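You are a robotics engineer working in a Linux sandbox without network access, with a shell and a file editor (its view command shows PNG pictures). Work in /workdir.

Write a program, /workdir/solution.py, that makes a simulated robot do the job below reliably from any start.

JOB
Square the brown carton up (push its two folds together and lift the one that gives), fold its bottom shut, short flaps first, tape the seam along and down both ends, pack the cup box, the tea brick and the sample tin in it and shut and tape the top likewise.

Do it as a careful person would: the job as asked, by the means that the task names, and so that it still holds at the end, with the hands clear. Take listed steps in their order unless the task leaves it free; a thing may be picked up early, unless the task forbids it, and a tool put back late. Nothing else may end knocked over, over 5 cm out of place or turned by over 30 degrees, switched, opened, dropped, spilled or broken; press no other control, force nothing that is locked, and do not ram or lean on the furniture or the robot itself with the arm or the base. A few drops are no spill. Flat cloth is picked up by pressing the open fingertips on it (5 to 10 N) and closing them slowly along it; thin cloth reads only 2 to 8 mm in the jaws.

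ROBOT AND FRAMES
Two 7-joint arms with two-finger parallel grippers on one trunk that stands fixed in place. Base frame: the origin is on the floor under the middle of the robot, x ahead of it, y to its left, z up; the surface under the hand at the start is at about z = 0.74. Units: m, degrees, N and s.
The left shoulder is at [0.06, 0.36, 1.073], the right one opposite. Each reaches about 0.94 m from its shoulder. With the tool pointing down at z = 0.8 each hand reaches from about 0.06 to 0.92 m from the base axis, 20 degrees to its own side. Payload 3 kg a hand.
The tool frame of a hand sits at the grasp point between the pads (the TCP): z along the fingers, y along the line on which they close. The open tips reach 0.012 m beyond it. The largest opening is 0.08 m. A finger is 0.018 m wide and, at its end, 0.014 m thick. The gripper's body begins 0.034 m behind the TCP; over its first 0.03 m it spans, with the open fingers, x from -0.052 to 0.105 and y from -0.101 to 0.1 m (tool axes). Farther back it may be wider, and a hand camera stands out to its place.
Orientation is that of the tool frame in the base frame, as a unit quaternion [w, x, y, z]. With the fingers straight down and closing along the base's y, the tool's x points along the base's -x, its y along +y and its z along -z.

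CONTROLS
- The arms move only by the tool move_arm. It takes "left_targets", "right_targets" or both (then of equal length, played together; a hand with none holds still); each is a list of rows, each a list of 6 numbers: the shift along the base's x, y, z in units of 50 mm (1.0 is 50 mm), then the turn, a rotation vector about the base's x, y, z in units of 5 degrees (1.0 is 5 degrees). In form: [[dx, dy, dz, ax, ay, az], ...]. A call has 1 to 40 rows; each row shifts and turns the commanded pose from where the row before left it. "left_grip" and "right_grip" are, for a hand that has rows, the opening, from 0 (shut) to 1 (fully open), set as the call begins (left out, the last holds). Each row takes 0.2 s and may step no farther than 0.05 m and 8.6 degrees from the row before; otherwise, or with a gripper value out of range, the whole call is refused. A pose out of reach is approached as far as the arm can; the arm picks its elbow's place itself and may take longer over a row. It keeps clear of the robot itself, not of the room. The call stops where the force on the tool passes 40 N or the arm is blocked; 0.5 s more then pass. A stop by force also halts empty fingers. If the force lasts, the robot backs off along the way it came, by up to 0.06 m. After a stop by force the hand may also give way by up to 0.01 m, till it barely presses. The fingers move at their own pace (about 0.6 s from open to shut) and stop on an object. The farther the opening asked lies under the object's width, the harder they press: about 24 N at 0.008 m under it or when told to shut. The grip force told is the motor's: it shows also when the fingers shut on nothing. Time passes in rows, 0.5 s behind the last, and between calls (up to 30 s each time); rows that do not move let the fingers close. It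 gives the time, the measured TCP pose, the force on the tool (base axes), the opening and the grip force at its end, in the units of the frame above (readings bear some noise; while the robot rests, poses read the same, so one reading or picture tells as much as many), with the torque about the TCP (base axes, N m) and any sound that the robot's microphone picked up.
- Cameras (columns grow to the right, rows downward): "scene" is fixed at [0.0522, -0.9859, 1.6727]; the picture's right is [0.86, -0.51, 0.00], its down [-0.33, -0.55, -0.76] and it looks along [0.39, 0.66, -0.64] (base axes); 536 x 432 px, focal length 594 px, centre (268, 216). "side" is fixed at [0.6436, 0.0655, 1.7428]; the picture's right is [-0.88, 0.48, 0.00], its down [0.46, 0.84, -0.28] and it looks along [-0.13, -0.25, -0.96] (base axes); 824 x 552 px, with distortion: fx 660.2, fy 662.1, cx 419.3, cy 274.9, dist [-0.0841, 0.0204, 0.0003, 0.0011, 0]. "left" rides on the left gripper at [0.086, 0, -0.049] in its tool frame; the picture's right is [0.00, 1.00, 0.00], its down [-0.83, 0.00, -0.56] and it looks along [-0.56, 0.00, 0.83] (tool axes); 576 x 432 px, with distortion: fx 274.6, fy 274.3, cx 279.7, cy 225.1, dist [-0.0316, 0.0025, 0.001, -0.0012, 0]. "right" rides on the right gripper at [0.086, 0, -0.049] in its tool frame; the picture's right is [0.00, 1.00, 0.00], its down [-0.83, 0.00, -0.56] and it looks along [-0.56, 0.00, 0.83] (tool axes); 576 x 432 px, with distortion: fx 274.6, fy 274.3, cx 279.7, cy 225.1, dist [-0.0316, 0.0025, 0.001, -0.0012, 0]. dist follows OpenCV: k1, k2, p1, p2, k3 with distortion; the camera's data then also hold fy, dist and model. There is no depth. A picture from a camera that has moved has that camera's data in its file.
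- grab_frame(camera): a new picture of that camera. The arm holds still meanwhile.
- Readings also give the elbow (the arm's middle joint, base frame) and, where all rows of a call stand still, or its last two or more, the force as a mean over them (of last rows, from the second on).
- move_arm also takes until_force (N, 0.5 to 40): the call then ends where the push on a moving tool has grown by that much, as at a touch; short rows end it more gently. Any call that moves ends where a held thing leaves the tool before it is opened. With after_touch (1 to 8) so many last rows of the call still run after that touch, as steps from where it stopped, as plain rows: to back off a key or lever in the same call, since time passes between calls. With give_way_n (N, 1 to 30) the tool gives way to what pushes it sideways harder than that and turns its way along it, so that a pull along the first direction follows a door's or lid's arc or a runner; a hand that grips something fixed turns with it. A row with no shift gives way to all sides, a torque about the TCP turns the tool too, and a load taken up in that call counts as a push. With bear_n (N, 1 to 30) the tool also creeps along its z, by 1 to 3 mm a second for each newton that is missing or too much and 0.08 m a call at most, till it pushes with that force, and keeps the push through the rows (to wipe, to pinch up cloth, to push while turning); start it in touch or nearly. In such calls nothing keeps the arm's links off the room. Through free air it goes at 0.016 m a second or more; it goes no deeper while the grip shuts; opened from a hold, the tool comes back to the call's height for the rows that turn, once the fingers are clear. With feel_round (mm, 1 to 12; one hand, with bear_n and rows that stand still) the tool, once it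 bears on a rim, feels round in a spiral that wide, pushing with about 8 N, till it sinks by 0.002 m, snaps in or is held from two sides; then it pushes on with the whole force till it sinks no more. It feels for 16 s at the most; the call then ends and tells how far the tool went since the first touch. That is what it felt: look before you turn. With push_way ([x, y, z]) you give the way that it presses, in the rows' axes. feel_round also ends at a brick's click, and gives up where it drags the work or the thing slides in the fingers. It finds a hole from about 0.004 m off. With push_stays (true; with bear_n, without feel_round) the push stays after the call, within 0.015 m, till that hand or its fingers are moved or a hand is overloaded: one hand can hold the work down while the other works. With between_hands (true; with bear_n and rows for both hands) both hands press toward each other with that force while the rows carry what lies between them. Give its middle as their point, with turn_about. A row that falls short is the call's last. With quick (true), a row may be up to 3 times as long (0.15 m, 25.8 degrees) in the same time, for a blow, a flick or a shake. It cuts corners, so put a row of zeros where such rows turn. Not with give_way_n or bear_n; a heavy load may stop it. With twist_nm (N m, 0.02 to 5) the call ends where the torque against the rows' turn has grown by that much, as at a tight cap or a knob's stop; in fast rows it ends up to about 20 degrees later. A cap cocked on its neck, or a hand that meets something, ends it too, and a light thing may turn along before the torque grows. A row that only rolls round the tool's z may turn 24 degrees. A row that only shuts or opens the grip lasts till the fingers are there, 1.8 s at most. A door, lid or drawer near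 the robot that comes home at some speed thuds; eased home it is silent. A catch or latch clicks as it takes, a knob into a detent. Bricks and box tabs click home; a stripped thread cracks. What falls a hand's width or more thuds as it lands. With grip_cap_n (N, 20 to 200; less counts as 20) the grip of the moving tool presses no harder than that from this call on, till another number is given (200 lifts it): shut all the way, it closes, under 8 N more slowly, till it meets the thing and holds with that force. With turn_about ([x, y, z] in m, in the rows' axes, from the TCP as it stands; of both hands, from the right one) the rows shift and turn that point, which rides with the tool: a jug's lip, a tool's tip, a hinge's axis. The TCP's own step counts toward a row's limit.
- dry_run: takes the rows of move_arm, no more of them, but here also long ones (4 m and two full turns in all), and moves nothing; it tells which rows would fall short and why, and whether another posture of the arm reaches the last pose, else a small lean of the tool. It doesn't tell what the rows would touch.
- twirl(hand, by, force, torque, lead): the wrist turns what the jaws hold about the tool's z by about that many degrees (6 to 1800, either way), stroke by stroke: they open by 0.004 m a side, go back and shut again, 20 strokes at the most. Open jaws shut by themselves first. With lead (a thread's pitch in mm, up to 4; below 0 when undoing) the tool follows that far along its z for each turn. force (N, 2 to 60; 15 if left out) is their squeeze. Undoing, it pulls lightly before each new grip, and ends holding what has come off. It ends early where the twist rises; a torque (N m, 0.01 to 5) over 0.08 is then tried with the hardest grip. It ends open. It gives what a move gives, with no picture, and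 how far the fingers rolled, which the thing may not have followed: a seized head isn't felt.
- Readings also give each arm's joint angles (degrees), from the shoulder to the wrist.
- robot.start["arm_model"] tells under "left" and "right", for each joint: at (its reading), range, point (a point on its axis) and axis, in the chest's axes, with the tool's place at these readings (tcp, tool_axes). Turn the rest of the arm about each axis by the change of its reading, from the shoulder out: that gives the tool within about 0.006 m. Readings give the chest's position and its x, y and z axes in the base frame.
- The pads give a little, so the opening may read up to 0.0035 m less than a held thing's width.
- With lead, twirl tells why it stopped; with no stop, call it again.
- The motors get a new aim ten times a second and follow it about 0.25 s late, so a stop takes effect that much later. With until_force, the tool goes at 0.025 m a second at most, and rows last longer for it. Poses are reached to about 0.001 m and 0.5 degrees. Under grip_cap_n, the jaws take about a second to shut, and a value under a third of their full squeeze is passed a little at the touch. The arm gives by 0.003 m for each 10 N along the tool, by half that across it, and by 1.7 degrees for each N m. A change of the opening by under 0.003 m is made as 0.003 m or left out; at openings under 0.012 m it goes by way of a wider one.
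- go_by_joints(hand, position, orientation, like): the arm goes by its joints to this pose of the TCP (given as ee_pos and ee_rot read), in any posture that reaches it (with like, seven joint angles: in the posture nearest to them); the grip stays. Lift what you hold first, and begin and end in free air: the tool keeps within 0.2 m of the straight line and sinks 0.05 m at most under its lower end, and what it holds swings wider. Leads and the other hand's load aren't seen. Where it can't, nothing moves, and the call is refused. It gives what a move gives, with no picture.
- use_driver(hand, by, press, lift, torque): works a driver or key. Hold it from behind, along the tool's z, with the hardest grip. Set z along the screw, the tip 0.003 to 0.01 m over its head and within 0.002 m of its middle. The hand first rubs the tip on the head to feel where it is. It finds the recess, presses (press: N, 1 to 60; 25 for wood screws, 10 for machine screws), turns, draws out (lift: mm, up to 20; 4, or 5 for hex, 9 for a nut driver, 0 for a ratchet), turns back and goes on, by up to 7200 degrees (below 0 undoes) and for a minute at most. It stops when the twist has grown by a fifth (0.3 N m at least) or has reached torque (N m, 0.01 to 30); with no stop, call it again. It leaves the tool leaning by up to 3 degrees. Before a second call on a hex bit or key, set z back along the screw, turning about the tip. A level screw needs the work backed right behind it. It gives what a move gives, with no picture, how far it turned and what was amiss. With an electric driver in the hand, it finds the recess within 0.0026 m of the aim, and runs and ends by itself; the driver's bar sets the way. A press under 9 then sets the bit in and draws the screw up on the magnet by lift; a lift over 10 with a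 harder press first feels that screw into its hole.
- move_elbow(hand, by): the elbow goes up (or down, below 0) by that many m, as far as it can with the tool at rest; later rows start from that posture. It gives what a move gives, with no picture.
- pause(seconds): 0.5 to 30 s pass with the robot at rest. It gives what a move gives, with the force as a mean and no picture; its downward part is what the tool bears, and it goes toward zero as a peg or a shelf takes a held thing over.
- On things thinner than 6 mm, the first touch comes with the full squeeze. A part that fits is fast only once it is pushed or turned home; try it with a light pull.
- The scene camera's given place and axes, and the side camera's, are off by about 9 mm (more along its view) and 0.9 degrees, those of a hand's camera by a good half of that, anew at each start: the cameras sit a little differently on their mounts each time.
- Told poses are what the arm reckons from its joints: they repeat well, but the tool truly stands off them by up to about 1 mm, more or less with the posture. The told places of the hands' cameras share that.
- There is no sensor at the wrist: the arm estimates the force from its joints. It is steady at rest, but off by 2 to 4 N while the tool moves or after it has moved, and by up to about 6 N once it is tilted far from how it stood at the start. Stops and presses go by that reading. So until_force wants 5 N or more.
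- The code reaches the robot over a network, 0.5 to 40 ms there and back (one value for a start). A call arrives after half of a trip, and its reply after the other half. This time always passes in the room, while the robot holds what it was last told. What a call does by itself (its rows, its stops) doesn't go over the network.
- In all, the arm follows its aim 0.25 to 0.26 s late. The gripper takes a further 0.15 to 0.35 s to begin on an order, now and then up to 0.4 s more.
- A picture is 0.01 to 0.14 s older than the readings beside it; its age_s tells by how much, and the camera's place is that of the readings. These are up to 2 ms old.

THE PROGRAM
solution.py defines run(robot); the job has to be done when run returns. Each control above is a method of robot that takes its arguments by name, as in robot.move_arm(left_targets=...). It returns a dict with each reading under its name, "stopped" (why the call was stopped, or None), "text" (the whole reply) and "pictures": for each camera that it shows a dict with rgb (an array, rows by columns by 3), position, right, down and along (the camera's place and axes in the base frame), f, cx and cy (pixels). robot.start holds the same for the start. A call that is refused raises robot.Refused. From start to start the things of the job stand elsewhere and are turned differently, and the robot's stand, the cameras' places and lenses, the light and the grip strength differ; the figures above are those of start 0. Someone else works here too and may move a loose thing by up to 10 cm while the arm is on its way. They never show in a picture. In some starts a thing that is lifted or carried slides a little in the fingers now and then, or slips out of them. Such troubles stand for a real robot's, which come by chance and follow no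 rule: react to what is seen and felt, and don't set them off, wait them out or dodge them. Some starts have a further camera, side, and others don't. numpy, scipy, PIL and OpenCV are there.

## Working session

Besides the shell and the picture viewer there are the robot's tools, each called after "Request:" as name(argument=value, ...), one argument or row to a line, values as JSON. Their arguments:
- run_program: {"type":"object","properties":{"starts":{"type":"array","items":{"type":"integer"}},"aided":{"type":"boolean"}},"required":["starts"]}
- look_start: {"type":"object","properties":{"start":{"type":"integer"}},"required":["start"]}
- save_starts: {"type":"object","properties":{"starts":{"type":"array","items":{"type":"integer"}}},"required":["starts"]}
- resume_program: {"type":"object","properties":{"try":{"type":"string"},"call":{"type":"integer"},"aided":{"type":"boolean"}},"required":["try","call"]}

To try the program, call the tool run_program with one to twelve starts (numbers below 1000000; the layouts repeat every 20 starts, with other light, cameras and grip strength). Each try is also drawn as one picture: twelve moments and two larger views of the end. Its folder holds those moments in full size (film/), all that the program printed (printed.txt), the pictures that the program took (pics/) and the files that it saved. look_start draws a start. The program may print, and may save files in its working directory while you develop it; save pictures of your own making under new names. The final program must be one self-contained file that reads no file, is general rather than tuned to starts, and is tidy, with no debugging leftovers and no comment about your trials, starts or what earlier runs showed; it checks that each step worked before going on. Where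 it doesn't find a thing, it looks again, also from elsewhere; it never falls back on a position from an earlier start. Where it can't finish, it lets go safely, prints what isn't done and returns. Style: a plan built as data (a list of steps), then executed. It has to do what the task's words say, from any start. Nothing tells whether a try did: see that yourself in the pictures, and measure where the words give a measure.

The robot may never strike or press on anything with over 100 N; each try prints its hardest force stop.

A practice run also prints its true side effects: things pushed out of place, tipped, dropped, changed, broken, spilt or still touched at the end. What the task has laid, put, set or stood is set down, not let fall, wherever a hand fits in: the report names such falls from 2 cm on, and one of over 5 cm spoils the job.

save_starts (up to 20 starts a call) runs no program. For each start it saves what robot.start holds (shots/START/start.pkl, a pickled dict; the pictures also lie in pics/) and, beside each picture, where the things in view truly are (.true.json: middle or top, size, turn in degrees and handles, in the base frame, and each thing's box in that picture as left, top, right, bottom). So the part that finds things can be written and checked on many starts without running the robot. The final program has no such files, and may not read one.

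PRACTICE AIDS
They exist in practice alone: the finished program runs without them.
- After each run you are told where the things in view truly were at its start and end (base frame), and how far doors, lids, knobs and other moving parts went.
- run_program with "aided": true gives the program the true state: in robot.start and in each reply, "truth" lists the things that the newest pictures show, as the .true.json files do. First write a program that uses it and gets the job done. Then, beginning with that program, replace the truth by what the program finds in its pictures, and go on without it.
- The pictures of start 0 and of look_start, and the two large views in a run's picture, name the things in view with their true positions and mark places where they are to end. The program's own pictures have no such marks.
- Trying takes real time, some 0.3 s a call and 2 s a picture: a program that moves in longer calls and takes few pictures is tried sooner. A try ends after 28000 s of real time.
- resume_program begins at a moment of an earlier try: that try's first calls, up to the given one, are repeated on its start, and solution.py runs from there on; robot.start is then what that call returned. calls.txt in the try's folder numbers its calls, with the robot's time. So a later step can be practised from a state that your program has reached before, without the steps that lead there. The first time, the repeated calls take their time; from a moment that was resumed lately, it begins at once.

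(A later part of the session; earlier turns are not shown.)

```bash
cd /workdir && sed -n 331,800p src/f_steps.py
```

```text
        lay_ready(job)
    arms, start = job.arms, job.carton
    u, last = heading(start.yaw), max((2, *start.joints))
    half = 0.098 + 0.072 * cos(last)
    blocker = leaning(-u, 6)

    def point(along, height):
        return start.place + u * along + Z * height

    def pusher(fold, lean):
        return fold - leaning(u, -lean) @ vec(-0.009, 0, 0.004), leaning(u, -lean)

    lean = np.interp(last, [row[0] for row in RISING], [row[2] for row in RISING])
    fold = point(half + 0.009, max(0.14 * sin(last), 0.016))
    arms.move({'left': [(point(-half - 0.02, 0.24), blocker), (point(-half - 0.016, 0.03), blocker)],
               'right': [pusher(point(half + 0.03, 0.24), lean), pusher(fold + Z * 0.015, lean)]}, grip=0.048)
    arms.go('left', point(-half - 0.016, 0.017), step=0.004)
    arms.go('left', point(-half - 0.016, 0.006), step=0.001, until_force=6)
    arms.go('right', *pusher(fold, lean), step=0.005)
    rising = [row for row in RISING if row[0] > last + 4]
    squeeze = sum(row[1] for row in rising)
    if last < 10:
        if not arms.go('right', *pusher(fold - u * 0.038, 0), step=0.003, until_force=8):
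            raise Failed('the fold was not felt')
        left, fold = arms.aim['left'][0], arms.aim['right'][0] - u * 0.009 - Z * 0.004
    else:
        left, fold = arms.aim['left'][0] + u * 0.01, fold - u * 0.012
    left, fold = left + u * squeeze, fold - u * squeeze
    arms.move({'left': [(left, blocker)], 'right': [pusher(fold, lean)]}, step=0.004)
    for angle, slack, lean, drop in rising:
        fold = fold + 0.14 * (u * (cos(angle) - cos(last)) + Z * (sin(angle) - sin(last))) + u * slack - Z * drop
        left, last = left - u * slack, angle
        arms.persist({'left': [(left, blocker)], 'right': [pusher(fold, lean)]}, step=0.008 if angle < 50 else 0.0025, swing=5)
    if (arms.force('right') - arms.force('left')) @ u < 7:
        raise Failed('the fold has slipped off the fingers')

    # From here on the far wall leans on the back of the left hand, which gives way step by step.
    arms.go('left', left - u * 0.008 + Z * 0.002, step=0.003)
    for k, rise in enumerate((0.003, 0.005, 0.007, 0.008, 0.008, 0.007), 1):
        arms.persist({'left': [(left - u * (0.008 + 0.0066 * k) + Z * 0.004, blocker)],
                      'right': [pusher(fold + Z * rise - u * 0.012 * k, 40)]}, step=0.004)

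    # Pressed onto the table, the carton needs no left hand to be dragged past square.
    pressing = dict(bear_n=18, push_way=[0, 0, -1], push_stays=True)
    arms.move({'right': [arms.aim['right']] * 8}, **pressing)
    arms.move({'left': [(left - u * 0.09 + Z * 0.04, blocker), (left - u * 0.2 + Z * 0.3, blocker)]})
    for k in range(2, 9):
        arms.shift('right', -u * 0.012, step=0.003, **pressing)
        if arms.pose('right')[0][2] < TABLE + 0.135 - 0.005 * k:
            raise Failed('the carton has sprung back')
    arms.wait(10)
    arms.shift('right', u * 0.075 + Z * 0.04, step=0.006, slack=0.02)
    arms.shift('right', u * 0.02 + Z * 0.08, slack=0.02)
    expect_carton(job, point(0.123 - half, 0), start.yaw)


def is_square(job):
    see_carton(job, flat_carton(), *(lying_tube(angle) for angle in (25, 55, 87)))
    return bool(job.carton.joints) and job.carton.joints[0] > 78


def roll(job, way, half, heights, grasp, lean=42, yaw=0):
    """Clamps the carton between the hands and gives it a quarter turn, its top away from the robot or toward it.

    `half` is half its width, `heights` its middle's before and after, `grasp` the point held (ahead, up)."""
    arms, start, goal = job.arms, job.carton, job.layout.work
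    wrist = turn(Y, -12 if way > 0 else 78) @ Z

    def pose(side, gap, angle=0, lift=0.0):
        share = angle / 90
        spin = turn(Z, wrap(start.yaw - yaw) * (1 - share)) @ turn(Y, way * angle)
        middle = start.place + (goal - start.place) * share
        middle[2] += heights[0] * cos(angle) + heights[1] * sin(angle) + lift
        return (middle + spin @ vec(grasp[0], side * (half + 0.014 + gap), grasp[1]),
                spin @ tool(-(Y * side * sin(lean) + wrist * cos(lean)), Y * side))

    arms.both(pose, [(0.07, 0, 0.17), (0.03, 0, 0.05), (0.02, 0)], grip=0.04)
    arms.both(pose, [(-0.004, 0)], step=0.005)
    arms.both(pose, [(-0.004, angle, 0.012) for angle in range(0, 91, 6)])
    arms.both(pose, [(-0.004, 90, -0.001)], step=0.004)
    arms.both(pose, [(0.02, 90)], step=0.01)
    arms.both(pose, [(0.05, 90, 0.16)])
    expect_carton(job, goal, yaw)


def flap_poses(job, out, reach, hinge):
    """Poses for hands at two opposite flaps, the left one's toward `out`, from (inward, up, lean) at the hinge."""
    def pose(side, inward, up, lean):
        return job.carton.place + out * side * (reach - inward) + Z * (hinge + up), leaning(out * side, lean)
    return pose


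def fold_short_bottom(job):
    """Folds the short flaps from both sides, far past level, so that they come to rest level."""
    arms = job.arms
    pose = flap_poses(job, -heading(job.carton.yaw), LENGTH / 2, HIGH - 0.004)
    arms.both(pose, [(-0.04, 0.13, 55), (-0.03, 0.055, 55)], grip=0.032)
    arms.both(pose, [(-0.01, 0.055, 55), (0.005, 0.052, 55), (0.018, 0.042, 55), (0.022, 0.03, 55),
                     (0.02, 0.018, 50)], step=0.008)
    arms.both(pose, [(0.016, 0.006, 42), (0.009, -0.004, 29)], step=0.004)
    arms.wait(12)
    arms.both(pose, [(0.01, 0.04, 40), (-0.03, 0.15, 30)])


def slide(job, goal, toward, reach, hinge):
    """Takes the box by the upright flap that stands `toward` this side of it and slides it, straight, to the goal."""
    arms, start = job.arms, job.carton

    def pose(share, lift):
        out = start.yaw * (1 - share) + toward
        flap = start.place + (goal - start.place) * share + heading(out) * reach
        return flap + Z * (hinge + 0.053 + lift), leaning(heading(out + 90), 0)

    arms.move({'right': [pose(0, 0.08), pose(0, 0)]}, grip=0.032)
    arms.grasp('right', 'carton', CARD)
    arms.move({'right': [pose(share, 0.002) for share in np.linspace(0, 1, 13)] + [pose(1, 0)]})
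    arms.let_go(0.028)
    arms.go('right', *pose(1, 0.08))
    expect_carton(job, goal, 0)


def swing_round(job):
    """Slides the box round by its near long flap, so that its seam points away from the robot."""
    slide(job, job.layout.work, -90, WIDTH / 2, HIGH)


def have_open_box_at(job, spot):
    for _ in range(3):
        if np.linalg.norm(job.carton.place - spot) < 0.02 and abs(job.carton.yaw) < 10:
            return
        slide(job, spot, 180, LENGTH / 2, LOW - 0.004)
        see_carton(job, job.carton)
    raise Failed('the box does not follow the hand')


def recentre(job):
    have_open_box_at(job, job.layout.work)


def fold_long(job, hinge, start):
    """Folds both long flaps down from the angle `start` at which they stand, and holds them a while."""
    arms = job.arms
    pose = flap_poses(job, heading(job.carton.yaw + 90), WIDTH / 2, hinge)

    def behind(angle):
        radius = 0.045 - 0.003 * max(angle, 0) / 90
        return (radius * sin(angle) - 0.017 * cos(angle), radius * cos(angle) + 0.017 * sin(angle),
                np.interp(angle, (-45, 15), (62, 45)))

    if start < 0:
        arms.both(pose, [(-0.12, 0.16, 55), (-0.095, 0.014, 62)], grip=0.032)
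    else:
        arms.both(pose, [(-0.05, 0.12, 45), (-0.03, 0.05, 45)], grip=0.032)
    arms.both(pose, [behind(angle) for angle in range(start, 31, 15)], step=0.008)
    arms.both(pose, [behind(angle) for angle in (45, 60, 75, 85, 90)], step=0.008)
    arms.wait(12)
    arms.both(pose, [(0.02, 0.07, 45)], step=0.01)
    arms.both(pose, [(-0.05, 0.16, 35)])


def twist(job, spot, yaw, height):
    """Clamps the box by its long walls and sets it at one of the layout's spots, turned to `yaw`."""
    arms, start, goal = job.arms, job.carton, getattr(job.layout, spot)

    def pose(side, gap, share=0.0, lift=0.0):
        out = heading(start.yaw + (yaw - start.yaw) * share + 90 * side)
        middle = start.place + (goal - start.place) * share + Z * (height - 0.03 + lift)
        return middle + out * (OUTER[1] / 2 + 0.013 + gap), leaning(out, 22)

    arms.both(pose, [(0.05, 0, 0.17), (0.025, 0, 0.06), (0.02, 0)], grip=0.056)
    arms.both(pose, [(-0.004, 0)], step=0.005)
    arms.both(pose, [(-0.004, share, 0.004) for share in np.linspace(0, 1, 8)] + [(-0.004, 1)], step=0.02)
    arms.both(pose, [(0.02, 1)], step=0.01)
    arms.both(pose, [(0.04, 1, 0.17)])
    expect_carton(job, goal, yaw)


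def splay(job):
    """Bends the long top flaps outward, to make room for the hand."""
    arms = job.arms
    pose = flap_poses(job, heading(job.carton.yaw + 90), WIDTH / 2, LOW)
    arms.both(pose, [(-0.03, 0.18, 25), (0.026, 0.11, 25)], grip=0.032)
    arms.both(pose, [(0.026, 0.053, 25)], step=0.02)
    arms.both(pose, [(-0.02, 0.053, 25), (-0.04, 0.042, 25), (-0.05, 0.025, 25), (-0.05, 0.008, 25)], step=0.005)
    arms.wait(6)
    arms.both(pose, [(-0.05, 0.09, 25), (-0.08, 0.18, 25)])


def fold_short_top(job):
    """Folds the short flaps with one hand at the far end and one at the near end, far past level."""
    arms = job.arms
    out = heading(job.carton.yaw) * (1 if job.carton.y > 0 else -1)
    pose = flap_poses(job, out, LENGTH / 2, LOW - 0.004)

    def aside(side, up):
        place, rot = pose(side, -0.04, up, 12)
        return place + Y * side * 0.17, rot

    arms.both(aside, [(0.25,)], grip=0.032)
    arms.both(pose, [(-0.03, 0.17, 12), (-0.028, 0.056, 12)])
    arms.both(pose, [(0, 0.056, 12), (0.018, 0.052, 12), (0.03, 0.038, 12), (0.034, 0.016, 12)], step=0.008)
    arms.both(pose, [(0.03, 0, 12), (0.026, -0.011, 12), (0.024, -0.014, 12)], step=0.004)
    arms.wait(12)
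    arms.both(pose, [(0.025, 0.04, 12), (-0.02, 0.17, 12)])
    arms.both(aside, [(0.25,)])


# -------------------------------------------------------------------------------------- taping

TAPING_YAW = 27                     # the seam points past the right shoulder, so that the arm can follow it
GUN_GRIP = vec(-0.187, 0.034, 0)
HAND_ON_GUN = turn(Y, 15) @ leaning(-X, 0)


def hand_for_gun(roller, rot):
    return roller + rot @ GUN_GRIP, rot @ HAND_ON_GUN


def tipped_gun(thing, share, lift=0.0):
    """The hand's pose as it turns the gun up about its nose, which stays on the table and bears half of it.

    Lifted flat, the gun would swivel between the pads."""
    rot = turn(Z, thing.yaw) @ turn(Y, 25 * share ** 0.7) @ turn(X, 65 * share)
    lowest = ((np.vstack(gun().parts(whole=True)) - Z * (TABLE + GUN_MIDDLE)) @ rot.T)[:, 2].min()
    return hand_for_gun(thing.place + Z * (lift - lowest), rot)


def by_handle_end(thing, twirl, angle=0, lift=0.0, lean=0):
    """The hand's pose at the end of the gun's handle, when that is raised about the nose by `angle`."""
    end = turn(Z, thing.yaw) @ turn(Y, angle) @ vec(-0.281, 0.034 * cos(thing.roll), 0)
    height = (GUN_MIDDLE + 0.004) * cos(angle) + 0.013 * sin(angle) + lift
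    return thing.place + end + Z * height, leaning(-heading(thing.yaw), lean - 15 * (twirl % 360 == 0)) @ turn(Z, twirl)


def awkwardness(job, pose):
    """How badly the right hand fits into this pose, for want of room, of turn in its wrist or of bend in its elbow."""
    cramped = max(0.335 - np.linalg.norm(pose[0] - 0.21 * pose[1][:, 2] - shoulder('right')), 0)
    twisted = max(abs(wrist_roll('right', *pose) + 45) - 150, 0)
    return 1000 * (job.table.clash(*pose, job.others('tape gun')) + cramped) + twisted


def reach_down(job, place, rot, opening):
    """Lowers the right hand to that pose, feeling its way among the things around."""
    job.arms.go('right', at_height(place, 1.02), rot, grip=opening)
    job.arms.relax('right')
    job.arms.feel_to('right', place, rot, 'the hand has no room at the tape gun')


def drag_gun(job, thing, way):
    """Drags the gun by the fingertips on its reel. Dragged sideways, it tips over from its edge."""
    arms, reel = job.arms, thing.parts()[0]
    top = at_height(reel.mean(axis=0), reel[:, 2].max() + 0.012)
    rot = min((leaning(heading(thing.yaw + angle), 0) for angle in (90, -90, 60, -60, 120, -120, 180, 0, 30, -30, 150, -150)),
              key=lambda rot: awkwardness(job, (top, rot)) + awkwardness(job, (top + way, rot)))
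    reach_down(job, top + Z * 0.014, rot, 0.02)
    arms.shift('right', -Z * 0.024, step=0.002, until_force=8)
    touch = arms.aim['right'][0]
    arms.move({'right': [(touch - Z * 0.004, rot), (touch + way - Z * (0.007 if thing.roll % 180 else 0.004), rot)]}, step=0.008)


def tip_gun_over(job, thing):
    """Tips the gun from its edge to a side that has room, by choice right side up; or else draws it into the open."""
    def landing(side):
        return crowding(job, 'tape gun', cover(rectangles([((-0.2, 0), (0.03 * side, 0.15 * side))], thing.place, thing.yaw)))

    side = min((1, -1), key=lambda side: landing(side) - 60 * (side * thing.roll > 0))
    if landing(side) < 200:
        drag_gun(job, thing, heading(thing.yaw + 90 * side) * 0.08)
    else:
        along = heading(thing.yaw)
        drag_gun(job, thing, along * np.copysign(0.12, (job.gun_rest.place - thing.place) @ along))


def carry_gun_home(job, thing, twirl, goal):
    """Stands the gun on its nose by the end of its handle, carries it hanging and lays it down right side up."""
    arms = job.arms
    lying, laid = partial(by_handle_end, thing, twirl), partial(by_handle_end, goal, twirl + thing.roll)
    reach_down(job, *lying(), 0.048)
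    arms.grip('right', 0, force=20)         # so lightly that it swivels between the pads
    arms.wait(1)
    arms.move({'right': [lying(angle) for angle in range(0, 81, 8)] + [lying(90, 0.03)]}, step=0.025)
    arms.go('right', *laid(90, 0.03), step=0.025)
    arms.move({'right': [laid(78, 0.02, 20)] + [laid(angle, 0, angle / 4) for angle in range(75, 0, -6)]}, step=0.02)
    arms.grip('right', 0.048)


def lay_gun_right(job, thing):
    """Brings the lying gun a step nearer to its place: into the open, or from there home."""
    rest = job.gun_rest
    ways = [(twirl, rest.moved(rest.place + X * ahead, rest.yaw - askew))
            for twirl in (0, 180) for ahead in (0, 0.03, 0.06) for askew in (0, 15)]
    laying = [awkwardness(job, by_handle_end(goal, twirl + thing.roll)) + crowding(job, 'tape gun', ground_plans([goal])) / 3
              for twirl, goal in ways]

    def costs(there):
        return [cost + awkwardness(job, by_handle_end(there, twirl)) for cost, (twirl, _) in zip(laying, ways)]

    def trouble(there):
        room = crowding(job, 'tape gun', ground_plans([there]) & near(there.place, 0.2) | near(there.place, 0.09))
        return min(costs(there)) + room / 10 + 60 * np.linalg.norm(there.place - thing.place)

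    best = min((thing.moved(thing.place + shift, thing.yaw) for shift in block(*[np.linspace(-0.15, 0.15, 7)] * 2, (0,))),
               key=trouble)
    if trouble(best) < trouble(thing) - 3:
        drag_gun(job, thing, best.place - thing.place)
    else:
        carry_gun_home(job, thing, *ways[np.argmin(costs(thing))])


def recover_gun(job):
    """Looks for the gun and, wherever and however it lies, gets it right side up at its place."""
    rest = job.gun_rest
    for _ in range(6):
        see_carton(job, job.carton)
        search(job, 'tape gun', [fallen_gun(roll) for roll in (0, 180, 90, -90)])
        job.arms.relax('right')
        thing = job.things['tape gun']
        if (thing.roll == 0 and np.linalg.norm(thing.place - rest.place) < 0.12 and abs(wrap(thing.yaw - rest.yaw)) < 30
                and awkwardness(job, tipped_gun(thing, 0)) < awkwardness(job, tipped_gun(rest, 0)) + 5):
            job.things['tape gun'] = rest.moved(thing.place, thing.yaw)
            return
        thing.quality = 0
        job.arms.shift('left', Y * 0.15)
        (tip_gun_over if thing.roll % 180 else lay_gun_right)(job, thing)
        job.arms.shift('right', Z * 0.25)
    raise Failed('the tape gun could not be laid right')


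def tidy_gun(job):
    """Gets the gun back to its place if it has slipped out of the fingers."""
    if job.things['tape gun'].quality == 0:
        recover_gun(job)


def take_gun(job):
    arms = job.arms
    thing = see_thing(job, 'tape gun', 'right', recover_gun, lambda thing: tipped_gun(thing, 0, 0.06))
    arms.go('right', *tipped_gun(thing, 0, 0.06), grip=0.048)
    arms.feel_to('right', *tipped_gun(thing, 0), 'the tape gun is not where it was seen')
    arms.grasp('right', 'tape gun', 0.022)
    arms.move({'right': [tipped_gun(thing, share, 0.001) for share in np.linspace(0, 1, 16) ** 1.4]})
    arms.go('right', *tipped_gun(thing, 1.35, 0.05), step=0.02)


def handle_width(view):
    """How wide the held gun's handle seems to the hand's camera. It narrows as it slides out of the fingers."""
    face = np.dstack(np.meshgrid(np.linspace(-0.26, -0.215, 15), np.arange(0.019, 0.049, 0.0002), 0.0145))
    red, _ = view.sample(view.colour('red'), view.from_hand((face - GUN_GRIP) @ HAND_ON_GUN))
    return np.percentile((red > 0.5).sum(axis=0), 30) * 0.0002


def put_gun_back(job):
    arms, rest = job.arms, job.gun_rest
    arms.move({'right': [tipped_gun(rest, 1.35, 0.12), tipped_gun(rest, 1, 0.04)]}, step=0.03)
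    arms.move({'right': [tipped_gun(rest, share, 0.03) for share in np.linspace(1, 0, 12) ** 1.4]})
    arms.go('right', *tipped_gun(rest, 0, -0.004), step=0.003, until_force=8)
    arms.let_go(0.026)
    arms.shift('right', Z * 0.2)
    job.things['tape gun'] = replace(rest)


def tape(job, height):
    """Rolls tape up the far end, along the seam and down the near end, while the left hand holds the flaps down."""
    tidy_gun(job)
    if np.linalg.norm(job.carton.place - job.layout.taping) > 0.02 or abs(wrap(job.carton.yaw - TAPING_YAW)) > 6:
        twist(job, 'taping', TAPING_YAW, height)
        see_carton(job, job.carton)
    take_gun(job)
    arms, yaw = job.arms, job.carton.yaw
    u, w = heading(yaw), heading(yaw + 90)

    def point(along, up, across=0.0):
        return job.carton.place + u * along + w * across + Z * (height + 0.002 + up)

    def gun_at(along, up, pitch, across=0.0):
        return hand_for_gun(point(along, up, across), turn(Z, yaw) @ turn(Y, pitch) @ turn(X, 90))

    def roller():
        place, rot = arms.pose('right')
        offset = place - rot @ HAND_ON_GUN.T @ GUN_GRIP - point(0, 0)
        return offset @ u, offset[2]

    def steer(*waypoints, step=0.006):
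        arms.move({'right': [gun_at(*waypoint) for waypoint in waypoints]}, step=step)

    def press(force, way, rise=0.0, rows=14):
        """Presses with that force, over and above what the arm reads in free air, and then rolls up or down."""
        place, rot = arms.aim['right']
        arms.move({'right': [(place, rot)] * rows + [(place + Z * rise, rot)]}, step=0.005,
                  bear_n=float(np.clip(force - idle @ way, 1, 30)), push_way=way.tolist())

    steer((0.1, 0.12, 40, -0.22), step=0.04)
    arms.move({'left': [(point(-0.065, up), leaning(u, 0)) for up in (0.16, 0.075)]}, grip=0.076)
    arms.go('left', point(-0.065, 0.035), step=0.01)
    arms.go('left', point(-0.065, 0.0065), step=0.006, grip=0.048)
    steer((0.14, 0.08, 90), (0.135, 0.04, 90), step=0.03)
    if not 0.0182 < handle_width(job.look('right')) < 0.023:
        raise Failed('the tape gun has shifted in the fingers')
    steer((0.129, -0.05, 80), step=0.03)
    idle = arms.force('right')
    steer((0.12, -0.06, 80), (0.114, -0.06, 80))
    press(8, -u, 0.075)
    along, _ = roller()
    steer((along, 0.036, 84), (0.09, 0.036, 90))
    press(11, -Z, rows=20)
    slid = roller()[1] - 0.0112

    def on_top(along, pitch):
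        give = 0.0017 + 0.004 * cos(pitch) ** 2
        return along - slid * cos(pitch), 0.011 + slid * sin(pitch) - give, pitch

    steer(on_top(0.1, 90), on_top(0.083, 90))
    arms.move({'left': [(point(*stop), leaning(u, 0)) for stop in ((-0.065, 0.06), (-0.03, 0.15, 0.2), (0.07, 0.17, 0.2))]})
    steer(*(on_top(*stop) for stop in ((0.068, 77), (0.053, 65), (0.035, 53), (0.015, 42), (-0.025, 35),
                                       (-0.065, 28), (-0.098, 22))))
    arms.go('left', point(0.07, 0.06), grip=0.068)
    free = arms.force('left')
    arms.go('left', point(0.07, 0.003), step=0.01)
    if (arms.force('left') - free) @ Z < 6:
        raise Failed('the box is not under the left hand')
    steer(on_top(-0.112, 20), (-0.12 - slid, 0.002, 20), (-0.12 - slid, -0.004, 20))
    press(7, u, slid * sin(20) - 0.056)
    along, up = roller()
    steer((along - 0.004, up - 0.01, 25), (along - 0.006, up - 0.02, 35), (along - 0.012, up - 0.02, 42),
          (-0.15, -0.078, 42))
    steer((-0.15, 0.05, 45), step=0.04)
    steer((-0.1, 0.12, 40, -0.25), step=0.04)
    arms.go('left', point(0.07, 0.17))
    put_gun_back(job)


def tape_contrast(view, top, yaw, runs):
    """How much yellower the box is on its middle line than beside it, so far from its top's middle and on down its end."""
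    run, across = np.meshgrid(runs, (-0.012, -0.006, 0.006, 0.012, -0.05, -0.04, 0.04, 0.05))
    points = np.dstack([np.minimum(run, OUTER[0] / 2), across, -np.maximum(run - OUTER[0] / 2, 0)])
    yellow, _ = view.sample(view.tint @ np.float32((1, -1)), points @ turn(Z, yaw).T + top)
    return yellow[:4].mean(axis=0) - np.median(yellow[4:], axis=0)


def is_taped(job, height):
    """Looks at the box from beyond its two ends: tape has to lie along the seam and down both of them."""
    see_carton(job, box(*OUTER, height, long=90), job.carton)
    top, end = job.carton.place + Z * (height + 0.002), OUTER[0] / 2

    def pose(side):
        out = heading(job.carton.yaw + 40) * side
        return aim_camera(top + out * 0.29 + Z * 0.19, top, -out)

    job.arms.both(pose, [()], slack=0.05)
    runs = np.arange(0.003, end + 0.075, 0.006)
    for hand in HANDS:
        contrast = tape_contrast(job.look(hand), top, job.carton.yaw + 90 - 90 * SIDE[hand], runs)
        if contrast[runs < end - 0.01].min() < 0.2 or contrast[np.abs(runs - end - 0.02) < 0.013].min() < 0.04:
            return False
    job.things['carton'] = box(*OUTER, height + 0.002).moved(job.carton.place, job.carton.yaw)
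    return True
```

```bash
cd /workdir && cat src/c_view.py src/d_find.py
```

```text
# ------------------------------------------------------------------------------------- cameras

CAMERA_PLACE = vec(0.086, 0, -0.049)
CAMERA_AXES = np.column_stack([Y, unit([-0.826, 0, -0.5636]), unit([-0.5636, 0, 0.826])])
FINGERTIPS = np.array([[-0.0073, -0.0493, 0.006], [-0.0073, 0.0493, 0.006]])
FINGER_HULL = [(x, y, z) for x in (-0.013, 0.013)
               for y, z in ((-0.004, 0.015), (0.017, 0.015), (-0.004, -0.04), (0.04, -0.04))]

# A colour is a stretch in the plane of log(R/G) and log(B/G), the tolerance around it,
# and its range of log(G), all relative to the grey of the table.
COLOURS = {
    'table': ((0, 0), (0, 0), 0.07, -0.75, 0.33),
    'card': ((0.21, -0.31), (0.33, -0.50), 0.16, -2.0, 0.6),
    'tape': ((0.38, -0.66), (0.50, -0.85), 0.14, -1.5, 0.6),
    'red': ((0.65, -0.08), (1.1, -0.08), 0.25, -1.8, 0.4),
    'red or tape': ((0.5, -0.8), (0.9, -0.2), 0.45, -2.2, 0.6),
    'blue': ((-0.25, 0.35), (-0.65, 0.7), 0.2, -2.0, 0.3),
    'green': ((-0.27, -0.17), (-0.7, -0.3), 0.16, -2.4, 0.1),
    'deep green': ((-0.32, -0.24), (-0.6, -0.3), 0.085, -2.4, 0.1),
    'cream': ((0.085, -0.18), (0.05, -0.225), 0.08, -1.3, 1.0),
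    'lit cream': ((0.085, -0.18), (0.085, -0.18), 0.07, -0.25, 1.0),
}


def aim_camera(eye, target, down):
    """Hand pose that puts its camera at `eye`, looking at `target`, with `down` toward the fingers."""
    along = unit(target - eye)
    down = unit(down - along * (down @ along))
    rot = np.column_stack([np.cross(down, along), down, along]) @ CAMERA_AXES.T
    return eye - rot @ CAMERA_PLACE, rot


class View:
    """An undistorted picture of a hand camera, and the place it was taken from."""

    def __init__(self, picture, opening):
        self.lens = np.array([[picture['f'], 0, picture['cx']],
                              [0, picture.get('fy', picture['f']), picture['cy']], [0, 0, 1]])
        raw = np.ascontiguousarray(picture['rgb'])
        self.rgb = cv2.undistort(raw, self.lens, np.array(picture.get('dist', np.zeros(5)), float))
        self.told_eye = np.array(picture['position'], float)
        self.told_axes = Rotation.from_matrix(
            np.column_stack([picture['right'], picture['down'], picture['along']])).as_matrix()
        self.correct(np.zeros(6))
        self.clear = np.full(raw.shape[:2], 1, np.uint8)
        self.opening = opening
        self.tint = self.light = None

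    def correct(self, error):
        """Applies the camera's mounting error: a shift and a rotation vector in its own axes."""
        self.eye = self.told_eye + self.told_axes @ error[:3]
        self.axes = self.told_axes @ Rotation.from_rotvec(error[3:]).as_matrix()
        return self

    def develop(self, error, grey):
        """Corrects the place, takes the colours relative to the table's grey and masks the fingers."""
        self.correct(error)
        level = np.log(cv2.GaussianBlur(self.rgb.astype(np.float32), (0, 0), 0.7) + 8) - grey.astype(np.float32)
        self.light = level[..., 1]
        self.tint = np.dstack([level[..., 0] - self.light, level[..., 2] - self.light])
        for side in (1, -1):
            finger = [(x, side * (self.opening / 2 + y), z) for x, y, z in FINGER_HULL]
            self.hide(self.from_hand(np.array(finger)))
        return self

    def hide(self, points):
        cv2.fillConvexPoly(self.clear, cv2.convexHull(self.project(points).astype(np.int32)), 0)

    def colour(self, name):
        """How much each pixel is of one of the COLOURS, from 0 to 1."""
        first, last, tolerance, darkest, brightest = COLOURS[name]
        span = np.subtract(last, first).astype(np.float32)
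        offset = self.tint - np.float32(first)
        along = np.clip(offset @ span / (span @ span + 1e-9), 0, 1)
        miss = np.linalg.norm(offset - along[..., None] * span, axis=2) / tolerance
        lit = np.minimum(self.light - darkest, brightest - self.light) / 0.1
        return np.clip(1.5 - miss, 0, 1) * np.clip(0.5 + lit, 0, 1)

    def mask(self, colours):
        """Where the first of these colours is, and the others close by it."""
        main = self.colour(colours[0])
        near = cv2.dilate(main, np.ones((21, 21), np.uint8))
        return np.max([main] + [np.minimum(self.colour(name), near) for name in colours[1:]], axis=0)

    def sample(self, image, points):
        """Values of `image` at the points' pixels, and whether these are in view."""
        pixels = self.project(points).astype(np.float32).reshape(-1, points.shape[-2], 2)
        values = cv2.remap(image, pixels, None, cv2.INTER_LINEAR)
        seen = cv2.remap(self.clear, pixels, None, cv2.INTER_NEAREST)
        return values.reshape(points.shape[:-1]), seen.reshape(points.shape[:-1]) > 0

    def from_hand(self, points):
        """Base coordinates of points given in the frame of the hand that carries the camera."""
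        return self.told_eye + (points - CAMERA_PLACE) @ CAMERA_AXES @ self.told_axes.T

    def project(self, points):
        p = (np.asarray(points) - self.eye) @ self.axes @ self.lens.T
        return p[..., :2] / np.maximum(p[..., 2:], 1e-3)

    def rays(self, pixels):
        pixels = np.asarray(pixels, float)
        return np.insert(pixels, 2, 1, axis=-1) @ np.linalg.inv(self.lens).T @ self.axes.T

    def on_plane(self, pixels, z):
        rays = self.rays(pixels)
        return self.eye + rays * (z - self.eye[2]) / np.minimum(rays[..., 2:], -1e-3)


def table_grey(views):
    """The logarithm of the table's colour as one camera sees it."""
    levels = []
    for view in views:
        pixels = np.dstack(np.meshgrid(np.arange(0, view.rgb.shape[1], 4), np.arange(0, 300, 4)))
        level = np.log(view.rgb[pixels[..., 1], pixels[..., 0]] + 8.0)
        spot = view.on_plane(pixels, TABLE)
        middle = (np.abs(spot[..., 0] - 0.48) < 0.14) & (np.abs(spot[..., 1] + 0.1) < 0.5)
        levels.append(level[middle & (np.ptp(level, axis=2) < 0.25)])
    return np.median(np.vstack(levels), axis=0)


def fingertip_pixels(views):
    """Centres of the two black fingertips, which alone stay dark in all of the views."""
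    grey = np.max([cv2.cvtColor(v.rgb, cv2.COLOR_RGB2GRAY) for v in views], axis=0)
    centres = []
    for col, row in views[0].project(views[0].from_hand(FINGERTIPS)).astype(int):
        top, left = max(row - 70, 0), max(col - 70, 0)
        window = grey[top:row + 70, left:col + 70]
        dark = window < 0.55 * np.percentile(window, 6) + 0.45 * np.percentile(window, 45)
        labels, count = ndimage.label(ndimage.binary_opening(dark, iterations=4))
        sizes = ndimage.sum_labels(dark, labels, range(1, count + 1))
        centres.append(vec(*ndimage.center_of_mass(labels == 1 + np.argmax(sizes))[::-1]) + (left, top))
    return np.array(centres)


def mounting_error(views):
    """The camera's error on its mount, from the fingertips and from features seen in several views."""
    sift = cv2.SIFT_create(contrastThreshold=0.02, enable_precise_upscale=True)
    features = [sift.detectAndCompute(cv2.cvtColor(v.rgb, cv2.COLOR_RGB2GRAY), None) for v in views]
    pairs = []
    for (a, (keys_a, desc_a)), (b, (keys_b, desc_b)) in itertools.combinations(zip(views, features), 2):
        good = [m for m, n in cv2.BFMatcher().knnMatch(desc_a, desc_b, k=2) if m.distance < 0.8 * n.distance]
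        pix_a = np.array([keys_a[m.queryIdx].pt for m in good]).reshape(-1, 2)
        pix_b = np.array([keys_b[m.trainIdx].pt for m in good]).reshape(-1, 2)
        moved = np.linalg.norm(pix_a - pix_b, axis=1) > 4
        pairs.append((a, b, pix_a[moved], pix_b[moved]))
    tips = fingertip_pixels(views)
    spread = vec(0.004, 0.004, 0.004, 0.008, 0.008, 0.008)

    def epipolar_misses():
        out = []
        for a, b, pix_a, pix_b in pairs:
            base, ray_a, ray_b = b.eye - a.eye, a.rays(pix_a), b.rays(pix_b)
            line_a, line_b = np.cross(ray_b, base) @ a.axes, np.cross(base, ray_a) @ b.axes
            norm = np.sqrt((line_a[:, :2] ** 2 + line_b[:, :2] ** 2).sum(1))
            out.append((np.cross(base, ray_a) * ray_b).sum(1) / norm * a.lens[0, 0])
        return np.concatenate(out)

    def residuals(scaled, keep, gate):
        for view in views:
            view.correct(scaled * spread)
        misses = epipolar_misses()[keep]
        softened = misses / np.sqrt(1 + (3 * misses / gate) ** 2)
        tip_misses = views[0].project(views[0].from_hand(FINGERTIPS)) - tips
        return np.r_[softened, 3 * tip_misses.ravel(), 0.5 * scaled]

    scaled = np.zeros(6)
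    for gate in (15, 5, 2):
        keep = np.abs(epipolar_misses()) < gate
        scaled = optimize.least_squares(residuals, scaled, args=(keep, gate)).x
    return scaled * spread


# ----------------------------------------------------------------------------- shapes of things

LENGTH, WIDTH = 0.204, 0.144        # of the carton, between the middles of its walls
WALL, FLAP, CARD = 0.111, 0.071, 0.0035
GOODS = {'cup box': (0.1, 0.054, 0.044), 'tea brick': (0.09, 0.052, 0.026), 'sample tin': (0.055, 0.055, 0.044)}
GUN_REEL = vec(-0.106, 0.0605, 0)   # the gun's frame: roller at 0, x toward the nose, y up in use
GUN_MIDDLE = 0.029                  # the height of its middle plane as it lies


def block(xs, ys, zs):
    return np.array(list(itertools.product(xs, ys, zs)), float)


GUN_HANDLE = block((-0.294, -0.165), (0.0234, 0.0446), (-0.0125, 0.0145))


def cylinder(radius, zs, centre=(0, 0)):
    return np.array([(centre[0] + radius * cos(a), centre[1] + radius * sin(a), z)
                     for a in range(0, 360, 15) for z in zs])


@dataclass
class Thing:
    """Something on the table. `form(*joints)` lists its convex parts, in its own frame."""
    form: callable
    colours: tuple
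    period: int = 360               # its looks repeat after this turn
    joints: tuple = ()
    slack: tuple = ()               # how far each joint may be from its expected value
    bulk: tuple = ()                # further parts, which are not of its colours
    screens: tuple = ()             # such parts that may hide its outline
    mark: tuple = ()                # a narrower colour, which tells it from things that look alike
    size: tuple = ()
    roll: int = 0                   # about its length: 180 upside down, 90 or -90 on edge
    x: float = 0.0
    y: float = 0.0
    yaw: float = 0.0
    quality: float = 0.0

    @property
    def place(self):
        return vec(self.x, self.y, TABLE)

    def placed(self, parts):
        rot = turn(Z, self.yaw)
        return [part @ rot.T + self.place for part in parts]

    def parts(self, whole=False):
        return self.placed([*self.form(*self.joints), *(self.bulk + self.screens if whole else ())])

    def moved(self, place, yaw):
        return replace(self, x=place[0], y=place[1], yaw=yaw)


def flat_carton():
    """The flat carton. Its x points to the fold that gives, its y to the top flaps."""
    parts = [block((-0.1695, 0.1695), (-0.0555, 0.0555), (0.002, 0.011)),
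             block((-0.1673, 0.1673), (-0.125, 0.125), (0.002, 0.011))]
    for part in parts:
        part[1::2, 2] += 0.02 * part[1::2, 0]
    return Thing(lambda: parts, ('card',), 180)


def lying_tube(angle):
    """The carton on its front wall, turned like the flat one. `angle` is how far its side walls have risen."""
    def form(angle):
        lean = vec(cos(angle), 0, sin(angle)) * WIDTH
        front = block((-LENGTH / 2, LENGTH / 2), (-0.125, 0.125), (0,)) - lean * X / 2
        return [np.vstack([front, front + lean + Z * CARD])]
    return Thing(form, ('card',), 180, (angle,), (15,))


def box(length, width, height, short=None, long=None):
    """The carton as a box. Its upper flaps, if given, lean inward from upright by these angles."""
    def form(shear, *angles):
        x, y = length / 2 - 0.0027, width / 2 - 0.0027     # its corners are open by the card's thickness
        parts = [block((-x, x), (-y, y), (0, height))]
        for out, angle in zip((Y, -Y, X, -X), angles):
            along = np.cross(Z, out)
            hinge = out * (LENGTH if out[0] else WIDTH) / 2 + Z * (height - (0.004 if out[0] else 0))
            tip = hinge + FLAP * (Z * cos(angle) - out * sin(angle))
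            half = along * ((WIDTH if out[0] else LENGTH) / 2 - 0.004)
            parts.append(np.array([hinge + half, hinge - half, tip + half, tip - half]))
        return [part + np.outer(part[:, 1], X) * sin(shear) for part in parts]

    angles = (() if long is None else (long, long)) + (() if short is None else (short, short))
    return Thing(form, ('card', 'tape'), 180, (0, *angles), (3, *[20] * len(angles)),
                 size=(length, width, height))


def good(name, size):
    """One of the goods, lying so that it has this length, width and height."""
    length, width, height = size
    if name != 'sample tin':
        body = block((-length / 2, length / 2), (-width / 2, width / 2), (0, height))
    elif length == width:
        body = cylinder(width / 2, (0, height))
    else:
        body = cylinder(height / 2, (-width / 2, width / 2)) @ turn(X, 90).T + Z * height / 2
    colours = {'sample tin': ('green', 'cream'), 'cup box': ('blue',), 'tea brick': ('cream',)}[name]
    return Thing(lambda: [body], colours, 180, mark=('deep green',) if 'green' in colours else (), size=size)


def gun():
    """The tape gun, lying right side up and known by its red handle and hub."""
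    parts = [GUN_HANDLE + Z * GUN_MIDDLE, cylinder(0.0363, (0.0543,), GUN_REEL)]
    rest = np.vstack([cylinder(0.056, (0, 0.058), GUN_REEL), cylinder(0.014, (0, 0.058)),
                      block((-0.18, -0.01), (0.015, 0.04), (0, 0.058))])
    return Thing(lambda: parts, ('red',), bulk=(rest,))


def fallen_gun(roll):
    """The tape gun's reel, roller, handle and grey side plate, at rest after a roll about its length."""
    reel, roller = cylinder(0.054, (-0.025, 0.025), GUN_REEL), cylinder(0.013, (-0.025, 0.025))
    plate = np.insert([(-0.184, 0.015), (-0.184, 0.079), (-0.075, 0.079), (0.013, 0.003), (0, -0.013)], 2, -GUN_MIDDLE, axis=1)
    rot = turn(Y, {90: -7, -90: -21.5}.get(roll, 0)) @ turn(X, roll)
    floor = Z * ((reel @ rot.T)[:, 2].min() - 0.004 * (roll > -90))
    *parts, plate = [part @ rot.T - floor for part in (reel, roller, GUN_HANDLE, plate)]
    return Thing(lambda: parts, ('red or tape',), screens=(plate,), roll=roll)


# ------------------------------------------------------------------------------- finding things

CELL = 0.004
GRID = np.dstack(np.meshgrid(np.arange(0.12, 0.96, CELL), np.arange(-0.9, 0.7, CELL), indexing='ij'))


def near(place, radius):
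    return np.linalg.norm(GRID - place[:2], axis=2) < radius


def paint(shape, polygons, origin):
    """A map of that shape on which the convex hulls of the polygons are set."""
    image = np.zeros(shape, np.uint8)
    for points in polygons:
        cells = (np.asarray(points)[:, :2] - origin)[:, ::-1] / CELL
        cv2.fillConvexPoly(image, cv2.convexHull(np.round(cells * 8).astype(np.int32)), 1, shift=3)
    return image


def plan_view(views, images, z):
    """The mean of the views' images on the level plane at z, and how many of them see each cell."""
    samples = [view.sample(image, np.insert(GRID, 2, z, axis=2)) for view, image in zip(views, images)]
    count = sum(seen.astype(np.float32) for _, seen in samples)
    return sum(values * seen for values, seen in samples) / np.maximum(count, 1), count


def guesses(views, masks, thing, allowed, count=4):
    """The likeliest poses of the thing, by matching its ground plan to the views."""
    heights = np.vstack(thing.form(*thing.joints))[:, 2]
    seen, _ = plan_view(views, masks, TABLE + min(heights.max(), 0.05))
    reach = int(np.linalg.norm(np.vstack(thing.form(*thing.joints))[:, :2], axis=1).max() / CELL) + 6
    best, best_yaw = np.full(seen.shape, -1.0), np.zeros(seen.shape)
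    for yaw in range(0, thing.period, 6):
        inside = paint((2 * reach + 1,) * 2, thing.moved((0, 0), yaw).parts(), -reach * CELL)
        around = cv2.dilate(inside, np.ones((9, 9), np.uint8)) - inside
        kernel = inside / inside.sum() - 0.6 * around / around.sum()
        score = cv2.filter2D(seen, -1, kernel, borderType=cv2.BORDER_CONSTANT)
        best_yaw[score > best] = yaw
        best = np.maximum(best, score)
    best[~allowed] = -1
    poses = []
    while len(poses) < count and best.max() > 0.15:
        cell = np.unravel_index(best.argmax(), best.shape)
        poses.append(thing.moved(GRID[cell], best_yaw[cell]))
        best[np.linalg.norm(GRID - GRID[cell], axis=2) < 0.025] = -1
    return poses


def outline(view, thing):
    """Points on the silhouette, as weights on the parts' corners, and its outward normals there."""
    parts = thing.parts()
    screens = [cv2.convexHull(view.project(part).astype(np.float32)) for part in thing.placed(thing.screens)]
    corners = view.project(np.vstack(parts))
    starts = np.cumsum([0] + [len(part) for part in parts])
    hulls = [a + cv2.convexHull(corners[a:b].astype(np.float32), returnPoints=False).ravel()
             for a, b in zip(starts, starts[1:])]
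    weights, normals = [], []
    for hull in hulls:
        others = screens + [corners[other].astype(np.float32) for other in hulls if other is not hull]
        for a, b in zip(hull, np.roll(hull, -1)):
            edge = corners[b] - corners[a]
            normal = vec(edge[1], -edge[0]) / (np.linalg.norm(edge) + 1e-9)
            count = int(min(np.linalg.norm(edge) / 6 + 0.7, 40))
            for share in (np.arange(count) + 0.5) / max(count, 1):
                beyond = tuple(corners[a] + share * edge + 3 * normal)
                if all(cv2.pointPolygonTest(other, beyond, False) < 0 for other in others):
                    row = np.zeros(len(corners))
                    row[a], row[b] = 1 - share, share
                    weights.append(row)
                    normals.append(normal)
    return np.reshape(weights, (-1, len(corners))), np.reshape(normals, (-1, 2))


def edges(view, mask, thing, reach):
    """For the silhouette's points in view: weights, normals, the nearest edge's pixel, its contrast."""
    weights, normals = outline(view, thing)
    pixels = view.project(weights @ np.vstack(thing.parts()))
    offsets = np.arange(-reach - 3, reach + 4)
    probes = (pixels[:, None] + normals[:, None] * offsets[:, None]).astype(np.float32)
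    if not len(probes):
        return weights, normals, pixels, np.zeros(0)
    profile = cv2.remap(mask, probes, None, cv2.INTER_LINEAR)
    in_view = cv2.remap(view.clear, probes, None, cv2.INTER_NEAREST)[:, reach:reach + 7].all(axis=1)
    windows = np.lib.stride_tricks.sliding_window_view(profile, 7, axis=1)
    contrast = (windows[..., :3] - windows[..., 4:]).mean(axis=2)
    pick = np.argmax(contrast - 0.2 * np.abs(offsets[3:-3]) / reach, axis=1)
    rows = np.arange(len(pick))
    falls = np.maximum(-np.diff(windows[rows, pick], axis=1), 0)
    offset = pick - reach + falls @ np.arange(-2.5, 3) / (falls.sum(axis=1) + 1e-6)
    found = pixels + normals * offset[:, None]
    return weights[in_view], normals[in_view], found[in_view], contrast[rows, pick][in_view]


def fit(views, masks, thing):
    """Draws the thing's silhouette onto the edges in the views; its quality is the share that lies on one."""
    start = np.r_[thing.x, thing.y, thing.yaw, thing.joints]
    scale = np.r_[0.03, 0.03, 15, thing.slack]

    def posed(change):
        x, y, yaw, *joints = start + change * scale
        return replace(thing, x=x, y=y, yaw=yaw, joints=tuple(joints))

    def misses(change, matches):
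        corners = np.vstack(posed(change).parts())
        return np.concatenate([((view.project(weights @ corners) - found) * normals).sum(axis=1)
                               for view, (weights, normals, found, _) in zip(views, matches)])

    change = np.zeros(len(start))
    for reach in (20, 14, 9, 5, 3):
        matches = [edges(view, mask, posed(change), reach) for view, mask in zip(views, masks)]
        strong = np.concatenate([contrast for *_, contrast in matches]) > 0.35
        if strong.sum() < max(8, 3 * len(views)):
            return replace(thing, quality=0)
        change = optimize.least_squares(lambda c: np.r_[misses(c, matches)[strong], 2 * c], change,
                                        loss='soft_l1', f_scale=reach / 5, max_nfev=8).x
    on_edge = strong & (np.abs(misses(change, matches)) < 2.5)
    return replace(posed(change), quality=on_edge.sum() / (len(on_edge) + 5))


def locate(views, variants, allowed, expected=None):
    """The variant and pose that suit the views best, looked for on the allowed cells; or None."""
    mark, colours = variants[0].mark, variants[0].colours
    masks = [view.mask(colours) for view in views]
    marked = [view.mask(mark + colours) for view in views] if mark else masks
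    starts = [guess for thing in variants for guess in guesses(views, marked, thing, allowed)]
    if expected is not None:
        starts = [replace(guess, yaw=expected.yaw + wrap(guess.yaw - expected.yaw, 180) * own)
                  for guess in starts for own in (0, 1)]
        starts += [thing.moved(expected.place, expected.yaw) for thing in variants]
    return max((fit(views, masks, start) for start in starts), key=lambda thing: thing.quality, default=None)


def printed_end_first(views, flat):
    """The flat carton, turned so that its x points to the end that bears the red print."""
    spots = np.dstack(np.meshgrid(np.arange(0, 0.15, 0.002), np.arange(-0.03, 0.03, 0.002), 0.012)).reshape(1, -1, 3)

    def redness(yaw):
        samples = [view.sample(view.tint.sum(axis=2), spots @ turn(Z, yaw).T + flat.place) for view in views]
        values = np.concatenate([values[seen] for values, seen in samples])
        return np.percentile(values, 93) - np.median(values) if len(values) > 300 else 0.06

    return replace(flat, yaw=wrap(max((flat.yaw, flat.yaw + 180), key=redness)))


def bare_table(views, things):
    """The cells of the table that are empty but for these things."""
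    looks = []
    for view in views:
        slope = np.hypot(*np.gradient(cv2.GaussianBlur(view.light, (0, 0), 1.0)))
        looks.append(cv2.GaussianBlur(view.colour('table'), (0, 0), 1.0) * np.clip(2 - slope / 0.03, 0, 1))
        for part in [part for thing in things for part in thing.parts(whole=True)]:
            middle = part.mean(axis=0)
            view.hide(part + 0.008 * np.sign(part - middle))
    bare, count = plan_view(views, looks, TABLE)
    covered = paint(bare.shape, [part for thing in things for part in thing.parts(whole=True)], GRID[0, 0])
    distance = CELL * ndimage.distance_transform_edt(covered == 0)
    covered = (distance < 0.012) | (distance < 0.05) & (count < 2)
    bare = ndimage.binary_opening((bare > 0.55) & (count > 0) | covered, np.ones((5, 5)))
    labels, _ = ndimage.label(bare)
    return labels == np.bincount(labels[bare]).argmax()
```

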